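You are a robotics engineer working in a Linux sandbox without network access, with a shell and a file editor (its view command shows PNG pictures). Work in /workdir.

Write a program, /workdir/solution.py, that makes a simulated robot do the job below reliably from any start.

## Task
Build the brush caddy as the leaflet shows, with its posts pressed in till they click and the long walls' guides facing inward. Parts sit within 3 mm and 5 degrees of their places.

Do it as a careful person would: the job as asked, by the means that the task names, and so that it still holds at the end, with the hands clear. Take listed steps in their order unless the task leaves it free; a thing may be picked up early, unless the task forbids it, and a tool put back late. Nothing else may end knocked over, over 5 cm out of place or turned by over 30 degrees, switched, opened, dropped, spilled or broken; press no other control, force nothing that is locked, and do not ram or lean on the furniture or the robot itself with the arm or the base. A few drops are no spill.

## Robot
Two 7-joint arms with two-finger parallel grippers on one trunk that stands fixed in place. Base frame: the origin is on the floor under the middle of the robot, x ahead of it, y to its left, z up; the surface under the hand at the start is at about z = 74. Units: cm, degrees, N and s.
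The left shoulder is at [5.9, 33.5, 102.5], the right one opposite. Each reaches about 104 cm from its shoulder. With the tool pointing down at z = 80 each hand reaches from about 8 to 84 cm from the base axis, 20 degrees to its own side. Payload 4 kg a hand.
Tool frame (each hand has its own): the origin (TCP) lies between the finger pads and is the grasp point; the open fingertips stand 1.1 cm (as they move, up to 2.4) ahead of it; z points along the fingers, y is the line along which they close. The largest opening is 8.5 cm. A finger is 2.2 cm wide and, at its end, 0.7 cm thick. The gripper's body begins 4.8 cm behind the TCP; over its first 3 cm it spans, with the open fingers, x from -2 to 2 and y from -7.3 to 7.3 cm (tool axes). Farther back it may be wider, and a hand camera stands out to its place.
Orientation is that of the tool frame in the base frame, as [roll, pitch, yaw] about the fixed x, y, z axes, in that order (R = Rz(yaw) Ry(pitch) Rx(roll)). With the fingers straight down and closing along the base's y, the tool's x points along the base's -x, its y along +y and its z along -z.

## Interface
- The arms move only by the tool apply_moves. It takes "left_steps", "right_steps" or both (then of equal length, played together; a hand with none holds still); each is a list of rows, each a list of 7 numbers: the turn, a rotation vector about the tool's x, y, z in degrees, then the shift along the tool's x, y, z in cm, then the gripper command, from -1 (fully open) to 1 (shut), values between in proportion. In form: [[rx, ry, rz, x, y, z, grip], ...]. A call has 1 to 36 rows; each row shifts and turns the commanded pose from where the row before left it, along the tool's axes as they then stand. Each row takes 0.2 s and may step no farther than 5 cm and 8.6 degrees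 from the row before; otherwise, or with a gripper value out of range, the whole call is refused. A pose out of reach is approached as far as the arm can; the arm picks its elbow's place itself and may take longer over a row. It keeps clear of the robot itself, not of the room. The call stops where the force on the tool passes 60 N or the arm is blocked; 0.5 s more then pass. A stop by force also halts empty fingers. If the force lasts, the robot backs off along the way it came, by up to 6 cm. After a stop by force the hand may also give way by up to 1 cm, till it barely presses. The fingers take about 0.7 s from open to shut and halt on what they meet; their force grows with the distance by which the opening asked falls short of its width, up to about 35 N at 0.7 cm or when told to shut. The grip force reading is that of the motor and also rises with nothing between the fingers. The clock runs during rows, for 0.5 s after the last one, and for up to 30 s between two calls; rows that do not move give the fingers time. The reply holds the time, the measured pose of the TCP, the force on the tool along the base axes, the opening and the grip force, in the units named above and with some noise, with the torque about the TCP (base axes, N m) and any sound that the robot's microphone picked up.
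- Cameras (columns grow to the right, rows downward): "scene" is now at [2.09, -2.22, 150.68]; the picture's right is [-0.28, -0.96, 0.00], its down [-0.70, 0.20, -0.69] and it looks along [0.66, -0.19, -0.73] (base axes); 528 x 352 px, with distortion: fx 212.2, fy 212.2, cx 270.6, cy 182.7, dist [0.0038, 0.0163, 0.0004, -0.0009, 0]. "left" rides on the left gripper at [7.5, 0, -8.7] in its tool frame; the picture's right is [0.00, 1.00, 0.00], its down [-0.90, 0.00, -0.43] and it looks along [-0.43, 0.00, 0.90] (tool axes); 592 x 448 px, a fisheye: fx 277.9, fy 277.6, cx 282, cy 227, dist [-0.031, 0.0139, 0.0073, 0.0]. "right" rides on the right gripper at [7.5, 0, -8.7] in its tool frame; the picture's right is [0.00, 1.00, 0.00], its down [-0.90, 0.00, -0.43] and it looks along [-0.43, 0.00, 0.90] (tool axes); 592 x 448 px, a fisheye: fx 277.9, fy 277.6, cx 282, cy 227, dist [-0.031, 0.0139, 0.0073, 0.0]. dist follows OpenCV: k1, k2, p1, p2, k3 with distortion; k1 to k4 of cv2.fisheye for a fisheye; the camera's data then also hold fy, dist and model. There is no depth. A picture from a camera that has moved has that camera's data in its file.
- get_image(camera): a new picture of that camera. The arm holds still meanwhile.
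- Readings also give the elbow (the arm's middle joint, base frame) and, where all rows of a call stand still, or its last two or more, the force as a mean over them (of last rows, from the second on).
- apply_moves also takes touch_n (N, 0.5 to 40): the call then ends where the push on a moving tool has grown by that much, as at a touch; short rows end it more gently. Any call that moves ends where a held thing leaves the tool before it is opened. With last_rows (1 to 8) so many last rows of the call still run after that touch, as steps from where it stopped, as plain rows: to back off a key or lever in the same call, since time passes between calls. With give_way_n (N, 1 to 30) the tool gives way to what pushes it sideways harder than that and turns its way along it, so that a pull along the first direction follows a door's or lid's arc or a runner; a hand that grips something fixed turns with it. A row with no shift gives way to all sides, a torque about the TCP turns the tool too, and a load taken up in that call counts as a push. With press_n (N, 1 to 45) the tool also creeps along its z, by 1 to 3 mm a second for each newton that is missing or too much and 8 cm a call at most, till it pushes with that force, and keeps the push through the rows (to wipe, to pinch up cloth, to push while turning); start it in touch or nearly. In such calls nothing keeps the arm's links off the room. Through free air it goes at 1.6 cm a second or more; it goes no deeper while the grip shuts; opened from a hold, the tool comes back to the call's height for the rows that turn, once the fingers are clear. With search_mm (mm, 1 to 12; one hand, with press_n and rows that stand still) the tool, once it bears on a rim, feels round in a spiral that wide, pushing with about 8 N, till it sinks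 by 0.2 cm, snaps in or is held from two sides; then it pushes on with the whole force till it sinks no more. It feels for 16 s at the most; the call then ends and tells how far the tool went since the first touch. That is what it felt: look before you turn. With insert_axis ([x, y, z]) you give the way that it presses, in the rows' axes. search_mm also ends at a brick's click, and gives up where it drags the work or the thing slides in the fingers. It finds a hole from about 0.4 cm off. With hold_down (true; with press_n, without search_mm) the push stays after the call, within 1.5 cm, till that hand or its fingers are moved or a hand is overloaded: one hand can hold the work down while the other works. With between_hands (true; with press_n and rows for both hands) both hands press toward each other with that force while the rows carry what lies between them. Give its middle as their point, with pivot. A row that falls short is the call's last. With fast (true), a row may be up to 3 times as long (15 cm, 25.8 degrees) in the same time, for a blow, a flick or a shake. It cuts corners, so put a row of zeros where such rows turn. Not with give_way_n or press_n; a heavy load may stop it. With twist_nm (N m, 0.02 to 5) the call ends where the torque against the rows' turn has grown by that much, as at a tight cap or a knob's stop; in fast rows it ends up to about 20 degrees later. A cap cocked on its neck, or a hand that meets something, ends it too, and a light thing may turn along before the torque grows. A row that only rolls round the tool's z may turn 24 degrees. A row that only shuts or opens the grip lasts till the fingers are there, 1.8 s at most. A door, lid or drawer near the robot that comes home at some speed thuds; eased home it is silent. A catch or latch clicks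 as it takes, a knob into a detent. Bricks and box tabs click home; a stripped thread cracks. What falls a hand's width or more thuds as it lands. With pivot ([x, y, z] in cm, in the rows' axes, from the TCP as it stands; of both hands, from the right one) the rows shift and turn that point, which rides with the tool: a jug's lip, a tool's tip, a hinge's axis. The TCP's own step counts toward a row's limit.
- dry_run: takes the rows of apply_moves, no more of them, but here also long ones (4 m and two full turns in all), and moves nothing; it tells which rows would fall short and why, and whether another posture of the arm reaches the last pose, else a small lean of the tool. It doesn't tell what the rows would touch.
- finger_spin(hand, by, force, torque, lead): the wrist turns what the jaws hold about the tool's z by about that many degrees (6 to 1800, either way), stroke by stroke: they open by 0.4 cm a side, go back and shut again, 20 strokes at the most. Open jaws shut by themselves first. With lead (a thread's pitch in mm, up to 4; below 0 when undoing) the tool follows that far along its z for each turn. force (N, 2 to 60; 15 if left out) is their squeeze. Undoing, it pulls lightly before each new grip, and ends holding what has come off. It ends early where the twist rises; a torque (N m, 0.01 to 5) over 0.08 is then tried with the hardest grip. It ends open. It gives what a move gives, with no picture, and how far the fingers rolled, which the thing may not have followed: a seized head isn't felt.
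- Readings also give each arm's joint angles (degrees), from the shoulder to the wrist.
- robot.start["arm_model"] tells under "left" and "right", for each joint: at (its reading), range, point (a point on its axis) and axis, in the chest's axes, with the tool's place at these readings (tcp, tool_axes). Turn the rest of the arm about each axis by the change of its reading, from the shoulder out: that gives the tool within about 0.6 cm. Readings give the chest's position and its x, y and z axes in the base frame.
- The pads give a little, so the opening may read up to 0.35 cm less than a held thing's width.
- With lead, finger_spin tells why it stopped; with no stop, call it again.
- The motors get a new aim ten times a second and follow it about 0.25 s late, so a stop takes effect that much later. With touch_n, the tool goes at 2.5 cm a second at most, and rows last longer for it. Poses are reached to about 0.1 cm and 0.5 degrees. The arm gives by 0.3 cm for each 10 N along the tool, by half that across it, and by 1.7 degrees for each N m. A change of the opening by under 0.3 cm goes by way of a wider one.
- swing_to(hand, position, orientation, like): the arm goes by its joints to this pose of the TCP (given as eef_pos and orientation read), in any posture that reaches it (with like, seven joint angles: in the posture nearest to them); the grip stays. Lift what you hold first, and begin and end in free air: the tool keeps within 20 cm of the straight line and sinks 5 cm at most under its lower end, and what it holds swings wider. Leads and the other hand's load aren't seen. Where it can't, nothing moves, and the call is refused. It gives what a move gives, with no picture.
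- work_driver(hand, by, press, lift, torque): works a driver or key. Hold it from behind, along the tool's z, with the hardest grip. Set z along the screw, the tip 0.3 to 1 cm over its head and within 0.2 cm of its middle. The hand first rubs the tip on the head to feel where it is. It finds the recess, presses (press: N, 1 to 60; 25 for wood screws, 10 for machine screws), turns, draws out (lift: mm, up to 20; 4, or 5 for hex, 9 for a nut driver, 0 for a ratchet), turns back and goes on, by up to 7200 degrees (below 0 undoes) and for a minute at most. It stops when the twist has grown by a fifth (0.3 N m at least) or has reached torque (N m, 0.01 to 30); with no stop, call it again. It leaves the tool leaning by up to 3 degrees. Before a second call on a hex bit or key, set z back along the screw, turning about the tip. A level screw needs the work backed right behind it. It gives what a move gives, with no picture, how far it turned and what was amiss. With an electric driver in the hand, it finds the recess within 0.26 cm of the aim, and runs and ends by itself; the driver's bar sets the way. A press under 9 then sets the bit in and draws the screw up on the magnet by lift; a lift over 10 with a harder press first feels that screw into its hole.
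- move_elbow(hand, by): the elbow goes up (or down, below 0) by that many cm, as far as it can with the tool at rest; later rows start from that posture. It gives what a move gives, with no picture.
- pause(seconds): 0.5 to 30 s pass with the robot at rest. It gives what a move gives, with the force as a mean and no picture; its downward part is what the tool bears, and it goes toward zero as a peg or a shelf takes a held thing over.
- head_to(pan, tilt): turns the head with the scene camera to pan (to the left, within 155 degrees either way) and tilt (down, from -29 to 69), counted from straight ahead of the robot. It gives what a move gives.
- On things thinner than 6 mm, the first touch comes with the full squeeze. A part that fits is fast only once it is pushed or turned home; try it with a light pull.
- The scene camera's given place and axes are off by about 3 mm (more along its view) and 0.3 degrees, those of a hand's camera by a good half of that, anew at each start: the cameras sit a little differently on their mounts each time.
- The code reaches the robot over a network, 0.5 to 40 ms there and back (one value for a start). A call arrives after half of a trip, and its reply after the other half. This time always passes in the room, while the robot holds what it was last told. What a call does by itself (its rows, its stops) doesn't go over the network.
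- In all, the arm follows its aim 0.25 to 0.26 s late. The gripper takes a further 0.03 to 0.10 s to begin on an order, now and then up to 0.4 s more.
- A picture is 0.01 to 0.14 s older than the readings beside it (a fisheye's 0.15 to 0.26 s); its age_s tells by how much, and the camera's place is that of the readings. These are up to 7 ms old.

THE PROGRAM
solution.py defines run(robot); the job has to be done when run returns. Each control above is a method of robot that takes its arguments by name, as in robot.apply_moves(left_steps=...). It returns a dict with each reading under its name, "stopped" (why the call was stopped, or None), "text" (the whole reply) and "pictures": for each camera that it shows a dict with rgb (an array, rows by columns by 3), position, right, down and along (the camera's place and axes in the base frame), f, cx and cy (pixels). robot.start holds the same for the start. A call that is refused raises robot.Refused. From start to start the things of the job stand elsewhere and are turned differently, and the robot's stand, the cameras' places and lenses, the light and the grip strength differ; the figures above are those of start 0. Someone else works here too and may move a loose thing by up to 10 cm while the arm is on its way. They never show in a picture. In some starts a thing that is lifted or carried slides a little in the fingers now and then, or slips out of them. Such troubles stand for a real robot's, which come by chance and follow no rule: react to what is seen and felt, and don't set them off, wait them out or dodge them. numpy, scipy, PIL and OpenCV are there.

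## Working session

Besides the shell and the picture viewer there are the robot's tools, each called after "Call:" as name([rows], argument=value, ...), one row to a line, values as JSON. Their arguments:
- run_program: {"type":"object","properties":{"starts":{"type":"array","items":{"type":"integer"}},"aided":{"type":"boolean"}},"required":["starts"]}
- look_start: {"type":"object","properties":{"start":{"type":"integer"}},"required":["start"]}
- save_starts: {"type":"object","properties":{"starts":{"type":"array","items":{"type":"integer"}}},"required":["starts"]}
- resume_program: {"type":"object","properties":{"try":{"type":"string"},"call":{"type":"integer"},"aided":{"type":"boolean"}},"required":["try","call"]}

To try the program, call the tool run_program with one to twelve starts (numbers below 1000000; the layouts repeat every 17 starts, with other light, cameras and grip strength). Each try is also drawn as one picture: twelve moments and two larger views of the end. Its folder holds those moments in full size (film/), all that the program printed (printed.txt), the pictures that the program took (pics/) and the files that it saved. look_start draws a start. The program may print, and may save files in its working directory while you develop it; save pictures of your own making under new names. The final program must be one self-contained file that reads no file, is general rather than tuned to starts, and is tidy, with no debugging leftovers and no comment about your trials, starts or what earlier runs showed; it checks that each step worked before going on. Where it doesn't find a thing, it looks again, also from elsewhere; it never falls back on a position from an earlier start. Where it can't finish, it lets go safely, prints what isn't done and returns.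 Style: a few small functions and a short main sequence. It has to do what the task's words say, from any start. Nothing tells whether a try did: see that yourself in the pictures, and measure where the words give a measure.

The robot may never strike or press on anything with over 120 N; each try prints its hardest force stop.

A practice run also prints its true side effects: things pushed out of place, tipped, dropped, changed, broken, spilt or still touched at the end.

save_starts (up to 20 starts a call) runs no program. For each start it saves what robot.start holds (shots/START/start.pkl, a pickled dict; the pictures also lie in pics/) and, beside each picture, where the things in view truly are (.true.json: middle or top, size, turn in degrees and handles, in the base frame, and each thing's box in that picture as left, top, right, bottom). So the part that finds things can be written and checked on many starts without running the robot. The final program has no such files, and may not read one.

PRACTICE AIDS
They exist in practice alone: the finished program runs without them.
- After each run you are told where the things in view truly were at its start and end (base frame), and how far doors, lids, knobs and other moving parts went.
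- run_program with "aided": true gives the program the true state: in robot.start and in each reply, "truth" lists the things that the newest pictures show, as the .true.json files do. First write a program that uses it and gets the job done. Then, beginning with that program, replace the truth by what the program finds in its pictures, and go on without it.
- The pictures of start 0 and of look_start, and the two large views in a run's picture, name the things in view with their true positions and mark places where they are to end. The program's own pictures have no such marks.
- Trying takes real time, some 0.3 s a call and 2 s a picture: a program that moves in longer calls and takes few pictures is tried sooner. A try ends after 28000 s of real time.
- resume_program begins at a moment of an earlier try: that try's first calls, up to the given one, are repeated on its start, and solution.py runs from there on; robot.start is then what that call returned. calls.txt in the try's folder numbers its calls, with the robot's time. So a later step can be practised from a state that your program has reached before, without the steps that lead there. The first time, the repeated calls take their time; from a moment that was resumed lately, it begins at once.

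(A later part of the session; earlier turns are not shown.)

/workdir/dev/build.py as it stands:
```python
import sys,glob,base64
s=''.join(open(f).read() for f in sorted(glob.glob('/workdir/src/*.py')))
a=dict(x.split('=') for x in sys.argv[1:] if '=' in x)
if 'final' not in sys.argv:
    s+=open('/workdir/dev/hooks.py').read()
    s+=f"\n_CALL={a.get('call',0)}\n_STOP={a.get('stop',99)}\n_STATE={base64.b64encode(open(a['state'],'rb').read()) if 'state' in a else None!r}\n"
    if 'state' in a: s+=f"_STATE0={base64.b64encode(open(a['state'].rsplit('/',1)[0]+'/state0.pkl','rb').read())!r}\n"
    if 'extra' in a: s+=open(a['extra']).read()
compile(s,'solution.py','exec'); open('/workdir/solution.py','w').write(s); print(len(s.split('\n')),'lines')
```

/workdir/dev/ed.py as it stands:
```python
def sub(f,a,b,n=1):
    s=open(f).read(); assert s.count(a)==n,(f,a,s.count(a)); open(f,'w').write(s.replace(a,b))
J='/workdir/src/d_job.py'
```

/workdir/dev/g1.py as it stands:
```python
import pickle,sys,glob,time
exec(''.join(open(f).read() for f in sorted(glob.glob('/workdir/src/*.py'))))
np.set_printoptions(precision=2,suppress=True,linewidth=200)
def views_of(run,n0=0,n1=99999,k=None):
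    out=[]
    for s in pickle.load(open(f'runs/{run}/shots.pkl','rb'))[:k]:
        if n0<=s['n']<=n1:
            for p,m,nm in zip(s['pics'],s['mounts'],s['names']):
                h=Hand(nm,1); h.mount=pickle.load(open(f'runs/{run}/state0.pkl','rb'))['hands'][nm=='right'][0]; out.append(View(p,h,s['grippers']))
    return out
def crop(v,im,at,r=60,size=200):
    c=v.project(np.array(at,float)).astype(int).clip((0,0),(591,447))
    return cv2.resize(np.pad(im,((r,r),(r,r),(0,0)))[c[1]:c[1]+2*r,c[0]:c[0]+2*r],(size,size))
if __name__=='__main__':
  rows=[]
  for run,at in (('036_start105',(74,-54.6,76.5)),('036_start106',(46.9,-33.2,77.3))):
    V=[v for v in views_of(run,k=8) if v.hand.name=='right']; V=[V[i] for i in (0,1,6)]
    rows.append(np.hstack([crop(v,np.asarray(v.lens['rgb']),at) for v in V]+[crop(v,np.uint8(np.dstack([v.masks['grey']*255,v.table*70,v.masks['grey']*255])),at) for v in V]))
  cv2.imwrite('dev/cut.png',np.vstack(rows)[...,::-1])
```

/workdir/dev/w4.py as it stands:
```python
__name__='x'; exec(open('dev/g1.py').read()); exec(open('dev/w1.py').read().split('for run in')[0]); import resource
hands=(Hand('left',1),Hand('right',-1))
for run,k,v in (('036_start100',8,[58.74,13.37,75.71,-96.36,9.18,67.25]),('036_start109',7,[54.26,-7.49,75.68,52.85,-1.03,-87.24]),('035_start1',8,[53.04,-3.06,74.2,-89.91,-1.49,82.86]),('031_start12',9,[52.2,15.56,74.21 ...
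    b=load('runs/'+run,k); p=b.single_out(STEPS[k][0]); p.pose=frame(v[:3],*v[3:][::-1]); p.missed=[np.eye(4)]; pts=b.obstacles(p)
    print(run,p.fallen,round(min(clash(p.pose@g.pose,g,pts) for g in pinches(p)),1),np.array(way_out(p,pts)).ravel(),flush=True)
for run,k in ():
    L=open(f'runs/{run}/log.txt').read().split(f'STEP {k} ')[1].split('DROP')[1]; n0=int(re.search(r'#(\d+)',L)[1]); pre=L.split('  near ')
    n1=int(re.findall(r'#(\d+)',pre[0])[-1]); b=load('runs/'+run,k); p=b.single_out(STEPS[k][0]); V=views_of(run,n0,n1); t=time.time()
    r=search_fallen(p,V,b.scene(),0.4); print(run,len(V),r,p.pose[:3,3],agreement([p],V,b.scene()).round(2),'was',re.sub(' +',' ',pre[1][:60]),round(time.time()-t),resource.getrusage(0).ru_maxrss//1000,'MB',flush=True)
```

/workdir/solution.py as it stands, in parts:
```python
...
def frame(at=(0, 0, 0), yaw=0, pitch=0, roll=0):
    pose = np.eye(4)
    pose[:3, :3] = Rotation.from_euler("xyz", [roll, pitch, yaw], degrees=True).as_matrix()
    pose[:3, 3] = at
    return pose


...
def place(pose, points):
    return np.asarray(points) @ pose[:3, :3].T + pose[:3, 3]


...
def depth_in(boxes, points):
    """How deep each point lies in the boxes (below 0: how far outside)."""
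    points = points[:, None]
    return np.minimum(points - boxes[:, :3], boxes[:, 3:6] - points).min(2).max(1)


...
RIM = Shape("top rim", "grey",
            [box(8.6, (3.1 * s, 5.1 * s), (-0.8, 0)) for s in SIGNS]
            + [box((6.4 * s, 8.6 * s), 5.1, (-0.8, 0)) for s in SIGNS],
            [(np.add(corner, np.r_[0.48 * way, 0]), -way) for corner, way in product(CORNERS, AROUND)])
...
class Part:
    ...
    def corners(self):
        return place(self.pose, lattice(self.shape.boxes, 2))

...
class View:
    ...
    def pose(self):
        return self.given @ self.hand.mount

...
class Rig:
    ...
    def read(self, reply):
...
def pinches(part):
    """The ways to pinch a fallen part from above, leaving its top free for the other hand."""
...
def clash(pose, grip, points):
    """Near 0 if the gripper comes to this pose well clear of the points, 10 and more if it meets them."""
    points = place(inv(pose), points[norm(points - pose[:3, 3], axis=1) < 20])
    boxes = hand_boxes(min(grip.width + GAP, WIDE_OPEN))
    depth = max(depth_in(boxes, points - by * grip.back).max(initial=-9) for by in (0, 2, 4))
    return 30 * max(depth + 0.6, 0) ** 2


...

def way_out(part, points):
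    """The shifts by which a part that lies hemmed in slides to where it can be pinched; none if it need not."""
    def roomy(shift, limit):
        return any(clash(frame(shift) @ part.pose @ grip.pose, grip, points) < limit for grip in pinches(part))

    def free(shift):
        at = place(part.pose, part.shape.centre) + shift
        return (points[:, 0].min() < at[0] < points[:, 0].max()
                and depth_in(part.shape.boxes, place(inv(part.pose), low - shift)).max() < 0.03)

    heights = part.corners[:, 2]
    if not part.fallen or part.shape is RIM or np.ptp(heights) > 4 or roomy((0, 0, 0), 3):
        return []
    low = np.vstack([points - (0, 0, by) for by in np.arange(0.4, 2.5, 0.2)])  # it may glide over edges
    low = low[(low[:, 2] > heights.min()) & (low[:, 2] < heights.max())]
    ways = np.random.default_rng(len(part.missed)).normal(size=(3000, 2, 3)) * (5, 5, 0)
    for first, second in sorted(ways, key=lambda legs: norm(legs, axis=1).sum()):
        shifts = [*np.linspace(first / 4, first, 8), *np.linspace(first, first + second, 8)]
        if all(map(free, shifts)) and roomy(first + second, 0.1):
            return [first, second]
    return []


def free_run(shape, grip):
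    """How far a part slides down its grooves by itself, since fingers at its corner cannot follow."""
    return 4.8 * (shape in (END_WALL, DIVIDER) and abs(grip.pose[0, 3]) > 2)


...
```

Call:
run_program(starts=[105,106,204,205,206,208,212,214,215,216])

```text
start 105: the program ran to its end; ended at 212 s after 96 calls; force stops 0; side effects: none; picture: runs/038_start105/film.png
truly, at the start (base frame, cm): caddy base middle [58.6, -9.5, 74.8], turned 108.0 degrees; drain grate middle [74.0, -54.6, 75.7], turned 77.0 degrees; long wall panel middle [74.2, 22.0, 78.9], turned -90.0 degrees; end wall panel middle [63.0, 27.8, 78.9], turned -90.0 degrees; long wall panel middle [68.7, 22.0, 78.9], turned -90.0 degrees; end wall panel middle [63.0, 16.2, 78.9], turned -90.0 degrees; dividing panel middle [56.5, 22.0, 78.4], turned -90.0 degrees; top rim middle [65.8, -36.0, 77.0], turned -90.0 degrees; corner post middle [74.0, -27.0, 80.2], turned -90.0 degrees; corner post middle [74.0, -33.0, 80.2], turned -90.0 degrees; corner post middle [74.0, -39.0, 80.2], turned -90.0 degrees; corner post middle [74.0, -45.0, 80.2], turned -90.0 degrees; panel rack middle [64.0, 22.0, 74.9], turned -90.0 degrees
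truly, at the end (base frame, cm): caddy base middle [58.6, -9.5, 74.8], turned 108.0 degrees; drain grate middle [58.6, -9.5, 75.5], turned -72.0 degrees; long wall panel middle [74.2, 22.0, 78.9], turned -90.0 degrees; end wall panel middle [63.0, 27.8, 78.9], turned -90.0 degrees; long wall panel middle [68.7, 22.0, 78.9], turned -90.0 degrees; end wall panel middle [63.0, 16.2, 78.9], turned -90.0 degrees; dividing panel middle [56.5, 22.0, 78.4], turned -90.0 degrees; top rim middle [65.8, -36.0, 77.0], turned -90.0 degrees; corner post middle [74.0, -27.0, 80.2], turned -90.0 degrees; corner post middle [74.0, -33.0, 80.2], turned -90.0 degrees; corner post middle [74.0, -39.0, 80.2], turned -90.0 degrees; corner post middle [74.0, -45.0, 80.2], turned -90.0 degrees; post block middle [64.0, -36.0, 75.3], turned -90.0 degrees; panel rack middle [64.0, 22.0, 74.9], turned -90.0 degrees; caddy leaflet middle [92.7, -23.2, 87.3], turned -94.0 degrees; yellow dishcloth middle [90.8, 6.6, 76.4]

start 106: the program ran to its end; ended at 101 s after 43 calls; force stops 0; side effects: none; picture: runs/038_start106/film.png
truly, at the start (base frame, cm): caddy base middle [55.4, 3.0, 74.8], turned 126.0 degrees; drain grate middle [46.9, -33.2, 76.5], turned -179.0 degrees; long wall panel middle [69.2, 32.0, 78.9], turned -90.0 degrees; end wall panel middle [58.0, 37.8, 78.9], turned -90.0 degrees; long wall panel middle [63.7, 32.0, 78.9], turned -90.0 degrees; end wall panel middle [58.0, 26.2, 78.9], turned -90.0 degrees; dividing panel middle [51.5, 32.0, 78.4], turned -90.0 degrees; top rim middle [58.9, -26.6, 77.0], turned -85.0 degrees; corner post middle [66.3, -16.8, 80.2], turned -85.0 degrees; corner post middle [66.8, -22.8, 80.2], turned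 -85.0 degrees; corner post middle [67.4, -28.8, 80.2], turned -85.0 degrees; corner post middle [68.0, -34.8, 80.2], turned -85.0 degrees; post block middle [57.2, -26.7, 75.3], turned -85.0 degrees; panel rack middle [59.0, 32.0, 74.9], turned -90.0 degrees; caddy leaflet middle [89.4, -16.0, 87.3], turned -93.0 degrees
truly, at the end (base frame, cm): caddy base middle [55.4, 3.0, 74.8], turned 126.0 degrees; drain grate middle [55.5, 3.0, 75.5], turned 126.0 degrees; long wall panel middle [69.2, 32.0, 78.9], turned -90.0 degrees; end wall panel middle [58.0, 37.8, 78.9], turned -90.0 degrees; long wall panel middle [63.7, 32.0, 78.9], turned -90.0 degrees; end wall panel middle [58.0, 26.2, 78.9], turned -90.0 degrees; dividing panel middle [51.5, 32.0, 78.4], turned -90.0 degrees; top rim middle [58.9, -26.6, 77.0], turned -85.0 degrees; corner post middle [66.3, -16.8, 80.2], turned -85.0 degrees; corner post middle [66.8, -22.8, 80.2], turned -85.0 degrees; corner post middle [67.4, -28.8, 80.2], turned -85.0 degrees; corner post middle [68.0, -34.8, 80.2], turned -85.0 degrees; panel rack middle [59.0, 32.0, 74.9], turned -90.0 degrees; post block middle [57.2, -26.7, 75.3], turned -85.0 degrees; yellow dishcloth middle [86.1, 16.4, 76.5]; caddy leaflet middle [89.4, -16.0, 87.3], turned -93.0 degrees

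start 204: the program ran to its end; ended at 93 s after 43 calls; force stops 0; side effects: none; picture: runs/038_start204/film.png
truly, at the start (base frame, cm): caddy base middle [55.4, -9.7, 74.8], turned -94.0 degrees; drain grate middle [66.9, -18.2, 75.7], turned -80.0 degrees; long wall panel middle [64.2, 17.0, 78.9], turned -90.0 degrees; end wall panel middle [53.0, 22.8, 78.9], turned -90.0 degrees; long wall panel middle [58.7, 17.0, 78.9], turned -90.0 degrees; end wall panel middle [53.0, 11.2, 78.9], turned -90.0 degrees; dividing panel middle [46.5, 17.0, 78.4], turned -90.0 degrees; top rim middle [58.1, -36.3, 77.0], turned -88.0 degrees; corner post middle [65.9, -27.0, 80.2], turned -88.0 degrees; corner post middle [66.1, -33.0, 80.2], turned -88.0 degrees; corner post middle [66.3, -39.0, 80.2], turned -88.0 degrees; corner post middle [66.5, -45.0, 80.2], turned -88.0 degrees; post block middle [56.3, -36.4, 75.3], turned -88.0 degrees; panel rack middle [54.0, 17.0, 74.9], turned -90.0 degrees; caddy leaflet middle [84.3, -33.9, 87.3], turned -95.0 degrees
truly, at the end (base frame, cm): caddy base middle [55.4, -9.7, 74.8], turned -94.0 degrees; drain grate middle [55.4, -9.6, 75.5], turned 86.0 degrees; long wall panel middle [64.2, 17.0, 78.9], turned -90.0 degrees; end wall panel middle [53.0, 22.8, 78.9], turned -90.0 degrees; long wall panel middle [58.7, 17.0, 78.9], turned -90.0 degrees; end wall panel middle [53.0, 11.2, 78.9], turned -90.0 degrees; dividing panel middle [46.5, 17.0, 78.4], turned -90.0 degrees; top rim middle [58.1, -36.3, 77.0], turned -88.0 degrees; corner post middle [65.9, -27.0, 80.2], turned -88.0 degrees; corner post middle [66.1, -33.0, 80.2], turned -88.0 degrees; corner post middle [66.3, -39.0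, 80.2], turned -88.0 degrees; corner post middle [66.5, -45.0, 80.2], turned -88.0 degrees; panel rack middle [54.0, 17.0, 74.9], turned -90.0 degrees; yellow dishcloth middle [81.1, 1.5, 76.5]; post block middle [56.3, -36.4, 75.3], turned -88.0 degrees; caddy leaflet middle [84.3, -33.9, 87.3], turned -95.0 degrees

start 205: the program ran to its end; ended at 91 s after 44 calls; force stops 0; side effects: none; picture: runs/038_start205/film.png
truly, at the start (base frame, cm): caddy base middle [48.4, -11.8, 74.8], turned -6.0 degrees; drain grate middle [48.6, -51.3, 75.7], turned 14.0 degrees; long wall panel middle [59.2, 22.0, 78.9], turned -90.0 degrees; end wall panel middle [48.0, 27.8, 78.9], turned -90.0 degrees; long wall panel middle [53.7, 22.0, 78.9], turned -90.0 degrees; end wall panel middle [48.0, 16.2, 78.9], turned -90.0 degrees; dividing panel middle [41.5, 22.0, 78.4], turned -90.0 degrees; top rim middle [48.8, -34.7, 77.0], turned -95.0 degrees; corner post middle [57.8, -26.5, 80.2], turned -95.0 degrees; corner post middle [57.2, -32.5, 80.2], turned -95.0 degrees; corner post middle [56.7, -38.5, 80.2], turned -95.0 degrees; corner post middle [56.1, -44.4, 80.2], turned -95.0 degrees; panel rack middle [49.0, 22.0, 74.9], turned -90.0 degrees; post block middle [47.0, -34.6, 75.3], turned -95.0 degrees; caddy leaflet middle [79.3, -27.8, 87.3], turned -95.0 degrees
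truly, at the end (base frame, cm): caddy base middle [48.4, -11.8, 74.8], turned -6.0 degrees; drain grate middle [48.3, -11.8, 75.5], turned -7.0 degrees; long wall panel middle [59.2, 22.0, 78.9], turned -90.0 degrees; end wall panel middle [48.0, 27.8, 78.9], turned -90.0 degrees; long wall panel middle [53.7, 22.0, 78.9], turned -90.0 degrees; end wall panel middle [48.0, 16.2, 78.9], turned -90.0 degrees; dividing panel middle [41.5, 22.0, 78.4], turned -90.0 degrees; top rim middle [48.8, -34.7, 77.0], turned -95.0 degrees; corner post middle [57.8, -26.5, 80.2], turned -95.0 degrees; corner post middle [57.2, -32.5, 80.2], turned -95.0 degrees; corner post middle [56.7, -38.5, 80.2], turned -95.0 degrees; corner post middle [56.1, -44.4, 80.2], turned -95.0 degrees; post block middle [47.0, -34.6, 75.3], turned -95.0 degrees; panel rack middle [49.0, 22.0, 74.9], turned -90.0 degrees; caddy leaflet middle [79.3, -27.8, 87.3], turned -95.0 degrees; yellow dishcloth middle [76.1, 6.5, 76.5]

start 206: the program ran to its end; ended at 88 s after 43 calls; force stops 0; side effects: none; picture: runs/038_start206/film.png
truly, at the start (base frame, cm): caddy base middle [47.4, -0.6, 74.8], turned -74.0 degrees; drain grate middle [39.3, 0.0, 76.1], turned -119.0 degrees; long wall panel middle [58.4, 28.4, 78.9], turned -88.0 degrees; end wall panel middle [46.9, 33.8, 78.9], turned -88.0 degrees; long wall panel middle [52.9, 28.2, 78.9], turned -88.0 degrees; end wall panel middle [47.3, 22.2, 78.9], turned -88.0 degrees; dividing panel middle [40.6, 27.8, 78.4], turned -88.0 degrees; top rim middle [55.4, -30.1, 77.0], turned -90.0 degrees; corner post middle [63.7, -21.1, 80.2], turned -90.0 degrees; corner post middle [63.7, -27.1, 80.2], turned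 -90.0 degrees; corner post middle [63.6, -33.1, 80.2], turned -90.0 degrees; corner post middle [63.6, -39.1, 80.2], turned -90.0 degrees; panel rack middle [48.1, 28.0, 74.9], turned -88.0 degrees; post block middle [53.6, -30.1, 75.3], turned -90.0 degrees; caddy leaflet middle [80.1, -26.8, 87.3], turned -90.0 degrees; yellow dishcloth middle [76.1, 11.4, 76.5]
truly, at the end (base frame, cm): caddy base middle [47.4, -0.6, 74.8], turned -74.0 degrees; drain grate middle [47.5, -0.6, 75.5], turned -74.0 degrees; long wall panel middle [58.4, 28.4, 78.9], turned -88.0 degrees; end wall panel middle [46.9, 33.8, 78.9], turned -88.0 degrees; long wall panel middle [52.9, 28.2, 78.9], turned -88.0 degrees; end wall panel middle [47.3, 22.2, 78.9], turned -88.0 degrees; dividing panel middle [40.6, 27.8, 78.4], turned -88.0 degrees; top rim middle [55.4, -30.1, 77.0], turned -90.0 degrees; corner post middle [63.7, -21.1, 80.2], turned -90.0 degrees; corner post middle [63.7, -27.1, 80.2], turned -90.0 degrees; corner post middle [63.6, -33.1, 80.2], turned -90.0 degrees; post block middle [53.6, -30.1, 75.3], turned -90.0 degrees; panel rack middle [48.1, 28.0, 74.9], turned -88.0 degrees; yellow dishcloth middle [76.1, 11.4, 76.5]; caddy leaflet middle [80.1, -26.8, 87.3], turned -90.0 degrees

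start 208: the program ran to its end; ended at 88 s after 43 calls; force stops 0; side effects: none; picture: runs/038_start208/film.png
truly, at the start (base frame, cm): caddy base middle [55.4, 3.0, 74.8], turned 126.0 degrees; drain grate middle [46.9, -33.2, 76.5], turned -179.0 degrees; long wall panel middle [69.2, 32.0, 78.9], turned -90.0 degrees; end wall panel middle [58.0, 37.8, 78.9], turned -90.0 degrees; long wall panel middle [63.7, 32.0, 78.9], turned -90.0 degrees; end wall panel middle [58.0, 26.2, 78.9], turned -90.0 degrees; dividing panel middle [51.5, 32.0, 78.4], turned -90.0 degrees; top rim middle [58.9, -26.6, 77.0], turned -85.0 degrees; corner post middle [66.3, -16.8, 80.2], turned -85.0 degrees; corner post middle [66.8, -22.8, 80.2], turned -85.0 degrees; corner post middle [67.4, -28.8, 80.2], turned -85.0 degrees; corner post middle [68.0, -34.8, 80.2], turned -85.0 degrees; post block middle [57.2, -26.7, 75.3], turned -85.0 degrees; panel rack middle [59.0, 32.0, 74.9], turned -90.0 degrees; caddy leaflet middle [89.4, -16.0, 87.3], turned -93.0 degrees
truly, at the end (base frame, cm): caddy base middle [55.4, 3.0, 74.8], turned 126.0 degrees; drain grate middle [55.4, 2.9, 75.5], turned 126.0 degrees; long wall panel middle [69.2, 32.0, 78.9], turned -90.0 degrees; end wall panel middle [58.0, 37.8, 78.9], turned -90.0 degrees; long wall panel middle [63.7, 32.0, 78.9], turned -90.0 degrees; end wall panel middle [58.0, 26.2, 78.9], turned -90.0 degrees; dividing panel middle [51.5, 32.0, 78.4], turned -90.0 degrees; top rim middle [58.9, -26.6, 77.0], turned -85.0 degrees; corner post middle [66.3, -16.8, 80.2], turned -85.0 degrees; corner post middle [66.8, -22.8, 80.2], turned -85.0 degrees; corner post middle [67.4, -28.8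, 80.2], turned -85.0 degrees; corner post middle [68.0, -34.8, 80.2], turned -85.0 degrees; panel rack middle [59.0, 32.0, 74.9], turned -90.0 degrees; post block middle [57.2, -26.7, 75.3], turned -85.0 degrees; yellow dishcloth middle [86.1, 16.4, 76.5]; caddy leaflet middle [89.4, -16.0, 87.3], turned -93.0 degrees

start 212: the program ran to its end; ended at 92 s after 44 calls; force stops 0; side effects: none; picture: runs/038_start212/film.png
truly, at the start (base frame, cm): caddy base middle [57.4, 3.5, 74.8], turned -169.0 degrees; drain grate middle [70.6, 1.3, 75.8], turned -2.0 degrees; long wall panel middle [74.2, 32.0, 78.9], turned -90.0 degrees; end wall panel middle [63.0, 37.8, 78.9], turned -90.0 degrees; long wall panel middle [68.7, 32.0, 78.9], turned -90.0 degrees; end wall panel middle [63.0, 26.2, 78.9], turned -90.0 degrees; dividing panel middle [56.5, 32.0, 78.4], turned -90.0 degrees; top rim middle [66.2, -21.8, 77.0], turned -104.0 degrees; corner post middle [76.3, -15.1, 80.2], turned -104.0 degrees; corner post middle [74.9, -20.9, 80.2], turned -104.0 degrees; corner post middle [73.4, -26.7, 80.2], turned -104.0 degrees; corner post middle [72.0, -32.6, 80.2], turned -104.0 degrees; panel rack middle [64.0, 32.0, 74.9], turned -90.0 degrees; post block middle [64.4, -21.4, 75.3], turned -104.0 degrees
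truly, at the end (base frame, cm): caddy base middle [57.4, 3.5, 74.8], turned -169.0 degrees; drain grate middle [57.3, 3.5, 75.5], turned 11.0 degrees; long wall panel middle [74.2, 32.0, 78.9], turned -90.0 degrees; end wall panel middle [63.0, 37.8, 78.9], turned -90.0 degrees; long wall panel middle [68.7, 32.0, 78.9], turned -90.0 degrees; end wall panel middle [63.0, 26.2, 78.9], turned -90.0 degrees; dividing panel middle [56.5, 32.0, 78.4], turned -90.0 degrees; top rim middle [66.2, -21.8, 77.0], turned -104.0 degrees; corner post middle [76.3, -15.1, 80.2], turned -104.0 degrees; corner post middle [74.9, -20.9, 80.2], turned -104.0 degrees; corner post middle [73.4, -26.7, 80.2], turned -104.0 degrees; corner post middle [72.0, -32.6, 80.2], turned -104.0 degrees; post block middle [64.4, -21.4, 75.3], turned -104.0 degrees; panel rack middle [64.0, 32.0, 74.9], turned -90.0 degrees; yellow dishcloth middle [91.1, 16.4, 76.5]

start 214: the program ran to its end; ended at 90 s after 43 calls; force stops 0; side effects: none; picture: runs/038_start214/film.png
truly, at the start (base frame, cm): caddy base middle [50.1, -4.4, 74.8], turned 103.0 degrees; drain grate middle [69.9, -15.8, 74.9], turned 88.0 degrees; long wall panel middle [68.3, 23.9, 78.9], turned -86.0 degrees; end wall panel middle [56.6, 28.9, 78.9], turned -86.0 degrees; long wall panel middle [62.8, 23.5, 78.9], turned -86.0 degrees; end wall panel middle [57.5, 17.3, 78.9], turned -86.0 degrees; dividing panel middle [50.6, 22.6, 78.4], turned -86.0 degrees; top rim middle [63.5, -35.1, 77.0], turned -86.0 degrees; corner post middle [71.1, -25.6, 80.2], turned -86.0 degrees; corner post middle [71.5, -31.6, 80.2], turned -86.0 degrees; corner post middle [71.9, -37.6, 80.2], turned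 -86.0 degrees; corner post middle [72.3, -43.5, 80.2], turned -86.0 degrees; panel rack middle [58.0, 23.2, 74.9], turned -86.0 degrees; post block middle [61.7, -35.3, 75.3], turned -86.0 degrees
truly, at the end (base frame, cm): caddy base middle [50.1, -4.4, 74.8], turned 103.0 degrees; drain grate middle [50.1, -4.4, 75.5], turned -78.0 degrees; long wall panel middle [68.3, 23.9, 78.9], turned -86.0 degrees; end wall panel middle [56.6, 28.9, 78.9], turned -86.0 degrees; long wall panel middle [62.8, 23.5, 78.9], turned -86.0 degrees; end wall panel middle [57.5, 17.3, 78.9], turned -86.0 degrees; dividing panel middle [50.6, 22.6, 78.4], turned -86.0 degrees; top rim middle [63.5, -35.1, 77.0], turned -86.0 degrees; corner post middle [71.1, -25.6, 80.2], turned -86.0 degrees; corner post middle [71.5, -31.6, 80.2], turned -86.0 degrees; corner post middle [71.9, -37.6, 80.2], turned -86.0 degrees; corner post middle [72.3, -43.5, 80.2], turned -86.0 degrees; panel rack middle [58.0, 23.2, 74.9], turned -86.0 degrees; post block middle [61.7, -35.3, 75.3], turned -86.0 degrees; yellow dishcloth middle [86.1, 6.4, 76.5]

start 215: the program ran to its end; ended at 94 s after 43 calls; force stops 0; side effects: none; picture: runs/038_start215/film.png
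truly, at the start (base frame, cm): caddy base middle [57.7, 0.1, 74.8], turned -79.0 degrees; drain grate middle [49.0, -2.9, 75.7], turned 81.0 degrees; long wall panel middle [68.0, 28.1, 78.9], turned -89.0 degrees; end wall panel middle [56.7, 33.8, 78.9], turned -89.0 degrees; long wall panel middle [62.5, 28.1, 78.9], turned -89.0 degrees; end wall panel middle [56.8, 22.2, 78.9], turned -89.0 degrees; dividing panel middle [50.3, 27.9, 78.4], turned -89.0 degrees; top rim middle [58.9, -29.1, 77.0], turned -90.0 degrees; corner post middle [67.1, -20.1, 80.2], turned -90.0 degrees; corner post middle [67.1, -26.1, 80.2], turned -90.0 degrees; corner post middle [67.1, -32.1, 80.2], turned -90.0 degrees; corner post middle [67.2, -38.1, 80.2], turned -90.0 degrees; panel rack middle [57.8, 28.0, 74.9], turned -89.0 degrees; post block middle [57.1, -29.1, 75.3], turned -90.0 degrees; yellow dishcloth middle [85.9, 11.8, 76.7]; red napkin middle [91.5, 34.0, 75.8]
truly, at the end (base frame, cm): caddy base middle [57.8, 0.1, 74.8], turned -79.0 degrees; drain grate middle [57.9, 0.0, 75.5], turned -79.0 degrees; long wall panel middle [68.0, 28.1, 78.9], turned -89.0 degrees; end wall panel middle [56.7, 33.8, 78.9], turned -89.0 degrees; long wall panel middle [62.5, 28.1, 78.9], turned -89.0 degrees; end wall panel middle [56.8, 22.2, 78.9], turned -89.0 degrees; dividing panel middle [50.3, 27.9, 78.4], turned -89.0 degrees; top rim middle [58.9, -29.1, 77.0], turned -90.0 degrees; corner post middle [67.1, -20.1, 80.2], turned -90.0 degrees; corner post middle [67.1, -26.1, 80.2], turned -90.0 degrees; corner post middle [67.1, -32.1, 80.2], turned -90.0 degrees; corner post middle [67.2, -38.1, 80.2], turned -90.0 degrees; panel rack middle [57.8, 28.0,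 74.9], turned -89.0 degrees; post block middle [57.1, -29.1, 75.3], turned -90.0 degrees; yellow dishcloth middle [85.9, 11.8, 76.7]; caddy leaflet middle [86.6, -20.1, 87.3], turned -91.0 degrees

start 216: the program ran to its end; ended at 88 s after 43 calls; force stops 0; side effects: none; picture: runs/038_start216/film.png
truly, at the start (base frame, cm): caddy base middle [54.0, 4.3, 74.8], turned -105.0 degrees; drain grate middle [64.3, -42.9, 75.7], turned -71.0 degrees; long wall panel middle [61.1, 32.9, 78.9], turned -91.0 degrees; end wall panel middle [50.0, 39.0, 78.9], turned -91.0 degrees; long wall panel middle [55.6, 33.0, 78.9], turned -91.0 degrees; end wall panel middle [49.7, 27.4, 78.9], turned -91.0 degrees; dividing panel middle [43.4, 33.4, 78.4], turned -91.0 degrees; top rim middle [56.9, -23.2, 77.0], turned -97.0 degrees; corner post middle [66.2, -15.3, 80.2], turned -97.0 degrees; corner post middle [65.4, -21.3, 80.2], turned -97.0 degrees; corner post middle [64.6, -27.2, 80.2], turned -97.0 degrees; corner post middle [63.8, -33.2, 80.2], turned -97.0 degrees; panel rack middle [50.9, 33.2, 74.9], turned -91.0 degrees; post block middle [55.1, -23.0, 75.3], turned -97.0 degrees
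truly, at the end (base frame, cm): caddy base middle [54.0, 4.3, 74.8], turned -105.0 degrees; drain grate middle [54.1, 4.3, 75.5], turned -105.0 degrees; long wall panel middle [61.1, 32.9, 78.9], turned -91.0 degrees; end wall panel middle [50.0, 39.0, 78.9], turned -91.0 degrees; long wall panel middle [55.6, 33.0, 78.9], turned -91.0 degrees; end wall panel middle [49.7, 27.4, 78.9], turned -91.0 degrees; dividing panel middle [43.4, 33.4, 78.4], turned -91.0 degrees; top rim middle [56.9, -23.2, 77.0], turned -97.0 degrees; corner post middle [66.2, -15.3, 80.2], turned -97.0 degrees; corner post middle [65.4, -21.3, 80.2], turned -97.0 degrees; corner post middle [64.6, -27.2, 80.2], turned -97.0 degrees; corner post middle [63.8, -33.2, 80.2], turned -97.0 degrees; panel rack middle [50.9, 33.2, 74.9], turned -91.0 degrees; post block middle [55.1, -23.0, 75.3], turned -97.0 degrees; yellow dishcloth middle [81.1, 16.5, 76.5]; caddy leaflet middle [84.1, -19.3, 87.3], turned -92.0 degrees
```

```bash
cd /workdir; python3 dev/build.py final; for r in runs/037*; do echo "$r $(grep -E '^  search' $r/log.txt | sed -E 's/  search (....).* (True|False).*/\1:\2/' | tr '\n' ' ') $(grep -m1 'fit base' $r/log.txt | sed -E 's/.*\] \[//') $(grep -E 'best (drain|base)' $r/log.txt | sed -E 's/.*best (.).*(True|False) ([0-9.]+).*/\1\3/' | tr '\n' ' ') $(grep -E 'placed|Looking|Error' $r/log.txt | tr '\n' ' ')"; done
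```

```text
1211 lines
runs/037*    grep: runs/037*/log.txt: No such file or directory
grep: runs/037*/log.txt: No such file or directory
grep: runs/037*/log.txt: No such file or directory
grep: runs/037*/log.txt: No such file or directory
```

```bash
cd /workdir; for r in runs/038*; do echo "${r:14} miss:$(grep -E '^  search.*False' $r/log.txt | cut -c10-14 | tr '\n' ' ') $(grep -E 'best (drain|base)' $r/log.txt | sed -E 's/.*best (.).*(True|False) ([0-9.]+).*/\1\3/' | tr '\n' ' ') $(grep -E 'placed|Looking|Error' $r/log.txt | tr '\n' ' ')"; done; python3 - <<'E'
exec(open('dev/ed.py').read())
s=open(J).read(); a=s.index('def way_out'); b=s.index('def free_run')
s=s[:a]+'''def way_out(part, points):
    """The two shifts by which a part that lies hemmed in slides to where it can be pinched, if any."""
    def roomy(shift, limit):
        return any(clash(frame(shift) @ part.pose @ grip.pose, grip, points) < limit for grip in pinches(part))

    def free(shift):
        """Whether the part is among the other things, so on the table, and at most grazes them."""
        at, shrunk = place(frame(shift) @ part.pose, centre), 0.93 * (part.shape.boxes - np.r_[centre, centre, 0])
        on_table = points[:, 0].min() < at[0] < points[:, 0].max()
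        return on_table and not (depth_in(shrunk, (low - at) @ part.pose[:3, :3]) > 0).any()

    heights, centre = part.corners[:, 2], part.shape.centre
    if not part.fallen or part.shape is RIM or np.ptp(heights) > 4 or roomy((0, 0, 0), 3):
        return []
    low = np.vstack([points - (0, 0, by) for by in np.arange(0.4, 2.5, 0.2)])  # it may glide over edges
    low = low[(low[:, 2] > heights.min()) & (low[:, 2] < heights.max())]
    ways = np.random.default_rng(len(part.missed)).normal(size=(3000, 2, 3)) * (5, 5, 0)
    for first, second in sorted(ways, key=lambda legs: norm(legs, axis=1).sum()):
        shifts = [*np.linspace(first / 4, first, 8), *np.linspace(first, first + second, 8)]
        if all(map(free, shifts)) and roomy(first + second, 0.1):
            return [first, second]
    return []


'''+s[b:]
open(J,'w').write(s)
E
OMP_NUM_THREADS=1 python3 dev/w4.py; python3 dev/build.py final; awk 'length>120' solution.py; python3 -m pyflakes solution.py 2>&1 | head -5; sed -n '/^def grasp/,/^def put_back/p' solution.py
```

```text
105 miss: b0.98 d0.55 d0.55 b0.86 b0.89 d0.64 b0.97 d0.34 b0.97 d0.68 d0.83 d0.68 b0.86 b0.89 d0.95  placed False placed False placed True 
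106 miss: b0.98 d0.86 d0.73 b0.92 b0.93 d0.85  placed True 
204 miss: b0.98 d0.87 d0.75 b0.93 b0.94 d0.93  placed True 
205 miss: b0.97 d0.78 d0.73 b0.9 b0.91 d0.96  placed True 
206 miss: b0.88 d0.92 d0.78 b0.89 b0.93 d0.96  placed True 
208 miss: b0.92 d0.92 d0.65 b0.75 b0.81 d0.95  placed True 
212 miss: b0.83 d0.96 d0.59 b0.86 b0.88 d0.94  placed True 
214 miss: b0.98 d0.93 d0.75 b0.9 b0.91 d0.88  placed True 
215 miss: b0.87 d0.9 d0.81 b0.88 b0.91 d0.88  placed True 
216 miss: b0.97 d0.94 d0.77 b0.92 b0.93 d0.92  placed True 
036_start100 True 122.7 []
036_start109 True 36.5 []
035_start1 True 96.5 [-1.   3.3  0.  -0.5  0.6  0. ]
031_start12 True 27.6 [-2.1 -1.4 -0.   0.1 -0.3 -0. ]
1212 lines
python3.13: No module named pyflakes
def grasp(rig, hand, part, grip):
    """Closes the fingers on the part, which then rides with this hand alone."""
    goal, hand.grip = part.pose @ grip.pose, grip
    up = goal[:3, :3] @ grip.back
    rig.feel(hand, raised(goal, 5.5, up), 0.5)
    rig.creep(hand, goal, up)
    if near(hand.pose, goal, 2.1, 8):
        if grip.width > WIDE_OPEN:  # the soft pads ease over a plate that is a hair wider than the opening
            rig.feel(hand, goal, SLOW, 15)
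        rig.fingers(hand, 0)
    if hand.opening or not hand.holds():
        part.missed.append(goal)
        let_go(rig, hand)
        raise Trouble(f"the {part.shape.name} was not gripped")
    part.pose = hand.pose @ frame(place(inv(hand.pose), goal[:3, 3]) * (1, 0, 1)) @ inv(grip.pose)
    hand.load, rig.other(hand).load = part, None


def let_go(rig, hand):
    """Opens the fingers and draws them back, clear of all parts."""
    hand.load = None
    rig.fingers(hand, min(hand.grip.width + GAP, WIDE_OPEN))
    rig.move({hand: hand.pose @ frame(4.6 * hand.grip.back)}, step=1.5)
    hand.opening = WIDE_OPEN
    rig.move({hand: hand.pose @ frame(8 * hand.grip.back)}, step=3)


def go_over(rig, hand, part, grip):
    rig.travel({hand: aloft(part.shape, part.pose) @ grip.pose,
                rig.other(hand): parked(rig.other(hand), part.pose[:3, 3])})


def slide(rig, part, legs, points):
    """Slides a lying part by these shifts, under the lightly pressing fingertips."""
    stages = [Part(part.shape, frame(shift) @ part.pose) for shift in np.cumsum([np.zeros(3), *legs], 0)]
    hand, grip = min(product(rig.hands, presses(part)),
                     key=lambda option: sum(taking(option[0], stage, option[1], points) for stage in stages))
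    hand.opening, hand.grip, goal = 0.3, grip, part.pose @ grip.pose
    go_over(rig, hand, part, grip)
    rig.creep(hand, goal)
    if near(hand.pose, goal, 2.2, 6):
        for leg in legs:
            rig.move({hand: frame(leg) @ hand.pose}, step=0.5, press_n=5)
    rig.sink(hand, -1, 0.5)
    let_go(rig, hand)


def pick_up(rig, bench, part, slot):
    """Lifts the part: ready for its slot if it is upright enough, else in a pinch."""
    points, goal, fallen = bench.obstacles(part), bench.base.pose @ slot, part.fallen
    options = [(taking(hand, part, grip, points) + max(-hand.side * (part.pose - goal)[1, 3], 0) / 5, hand, grip)
               for hand, grip in product(rig.hands, pinches(part) if fallen else grips(part.shape))]
    if fallen:
        (_, hand, grip), turn = min(options, key=lambda option: option[0]), None
    else:
        hand, grip, turn = choose_grip(options, part, goal, points)
    hand.opening, hand.slot = min(grip.width + GAP, WIDE_OPEN), None if fallen else slot @ turn
    go_over(rig, hand, part, grip)
    seen = locate([part], rig.look(hand), bench.scene(), SURE if part.pose[2, 2] > 0.99 else 0.45)
    if not (seen or fallen or len(part.missed) > 1):  # in those cases it has just been measured from all sides
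        part.missed.append(part.pose @ grip.pose)
        raise Trouble(f"the {part.shape.name} is not where it was")
    part.rest = part.pose
    grasp(rig, hand, part, grip)
    rig.move({hand: raised(hand.pose, 2.5)}, step=1)
    rig.move({hand: hand.bringing(raised(aloft(part.shape, part.pose), 6 * fallen))}, step=3)


def put_back(rig, hand, pose):
```

```bash
cd /workdir; sed -i 's/0.93 \* (part.shape.boxes - np.r_/0.85 * (part.shape.boxes - np.r_/' src/d_job.py; OMP_NUM_THREADS=1 python3 dev/w4.py; python3 dev/build.py final; grep -c "dev hooks" solution.py; cp solution.py dev/solution_039.py; rm -rf dev/src_039; cp -r src dev/src_039
```

```text
036_start100 True 122.7 [-2.8 -0.   0.  -2.4 -0.8  0. ]
036_start109 True 36.5 []
035_start1 True 96.5 [-1.   3.3  0.  -0.5  0.6  0. ]
031_start12 True 27.6 [-2.1 -1.4 -0.   0.1 -0.3 -0. ]
1212 lines
0
```

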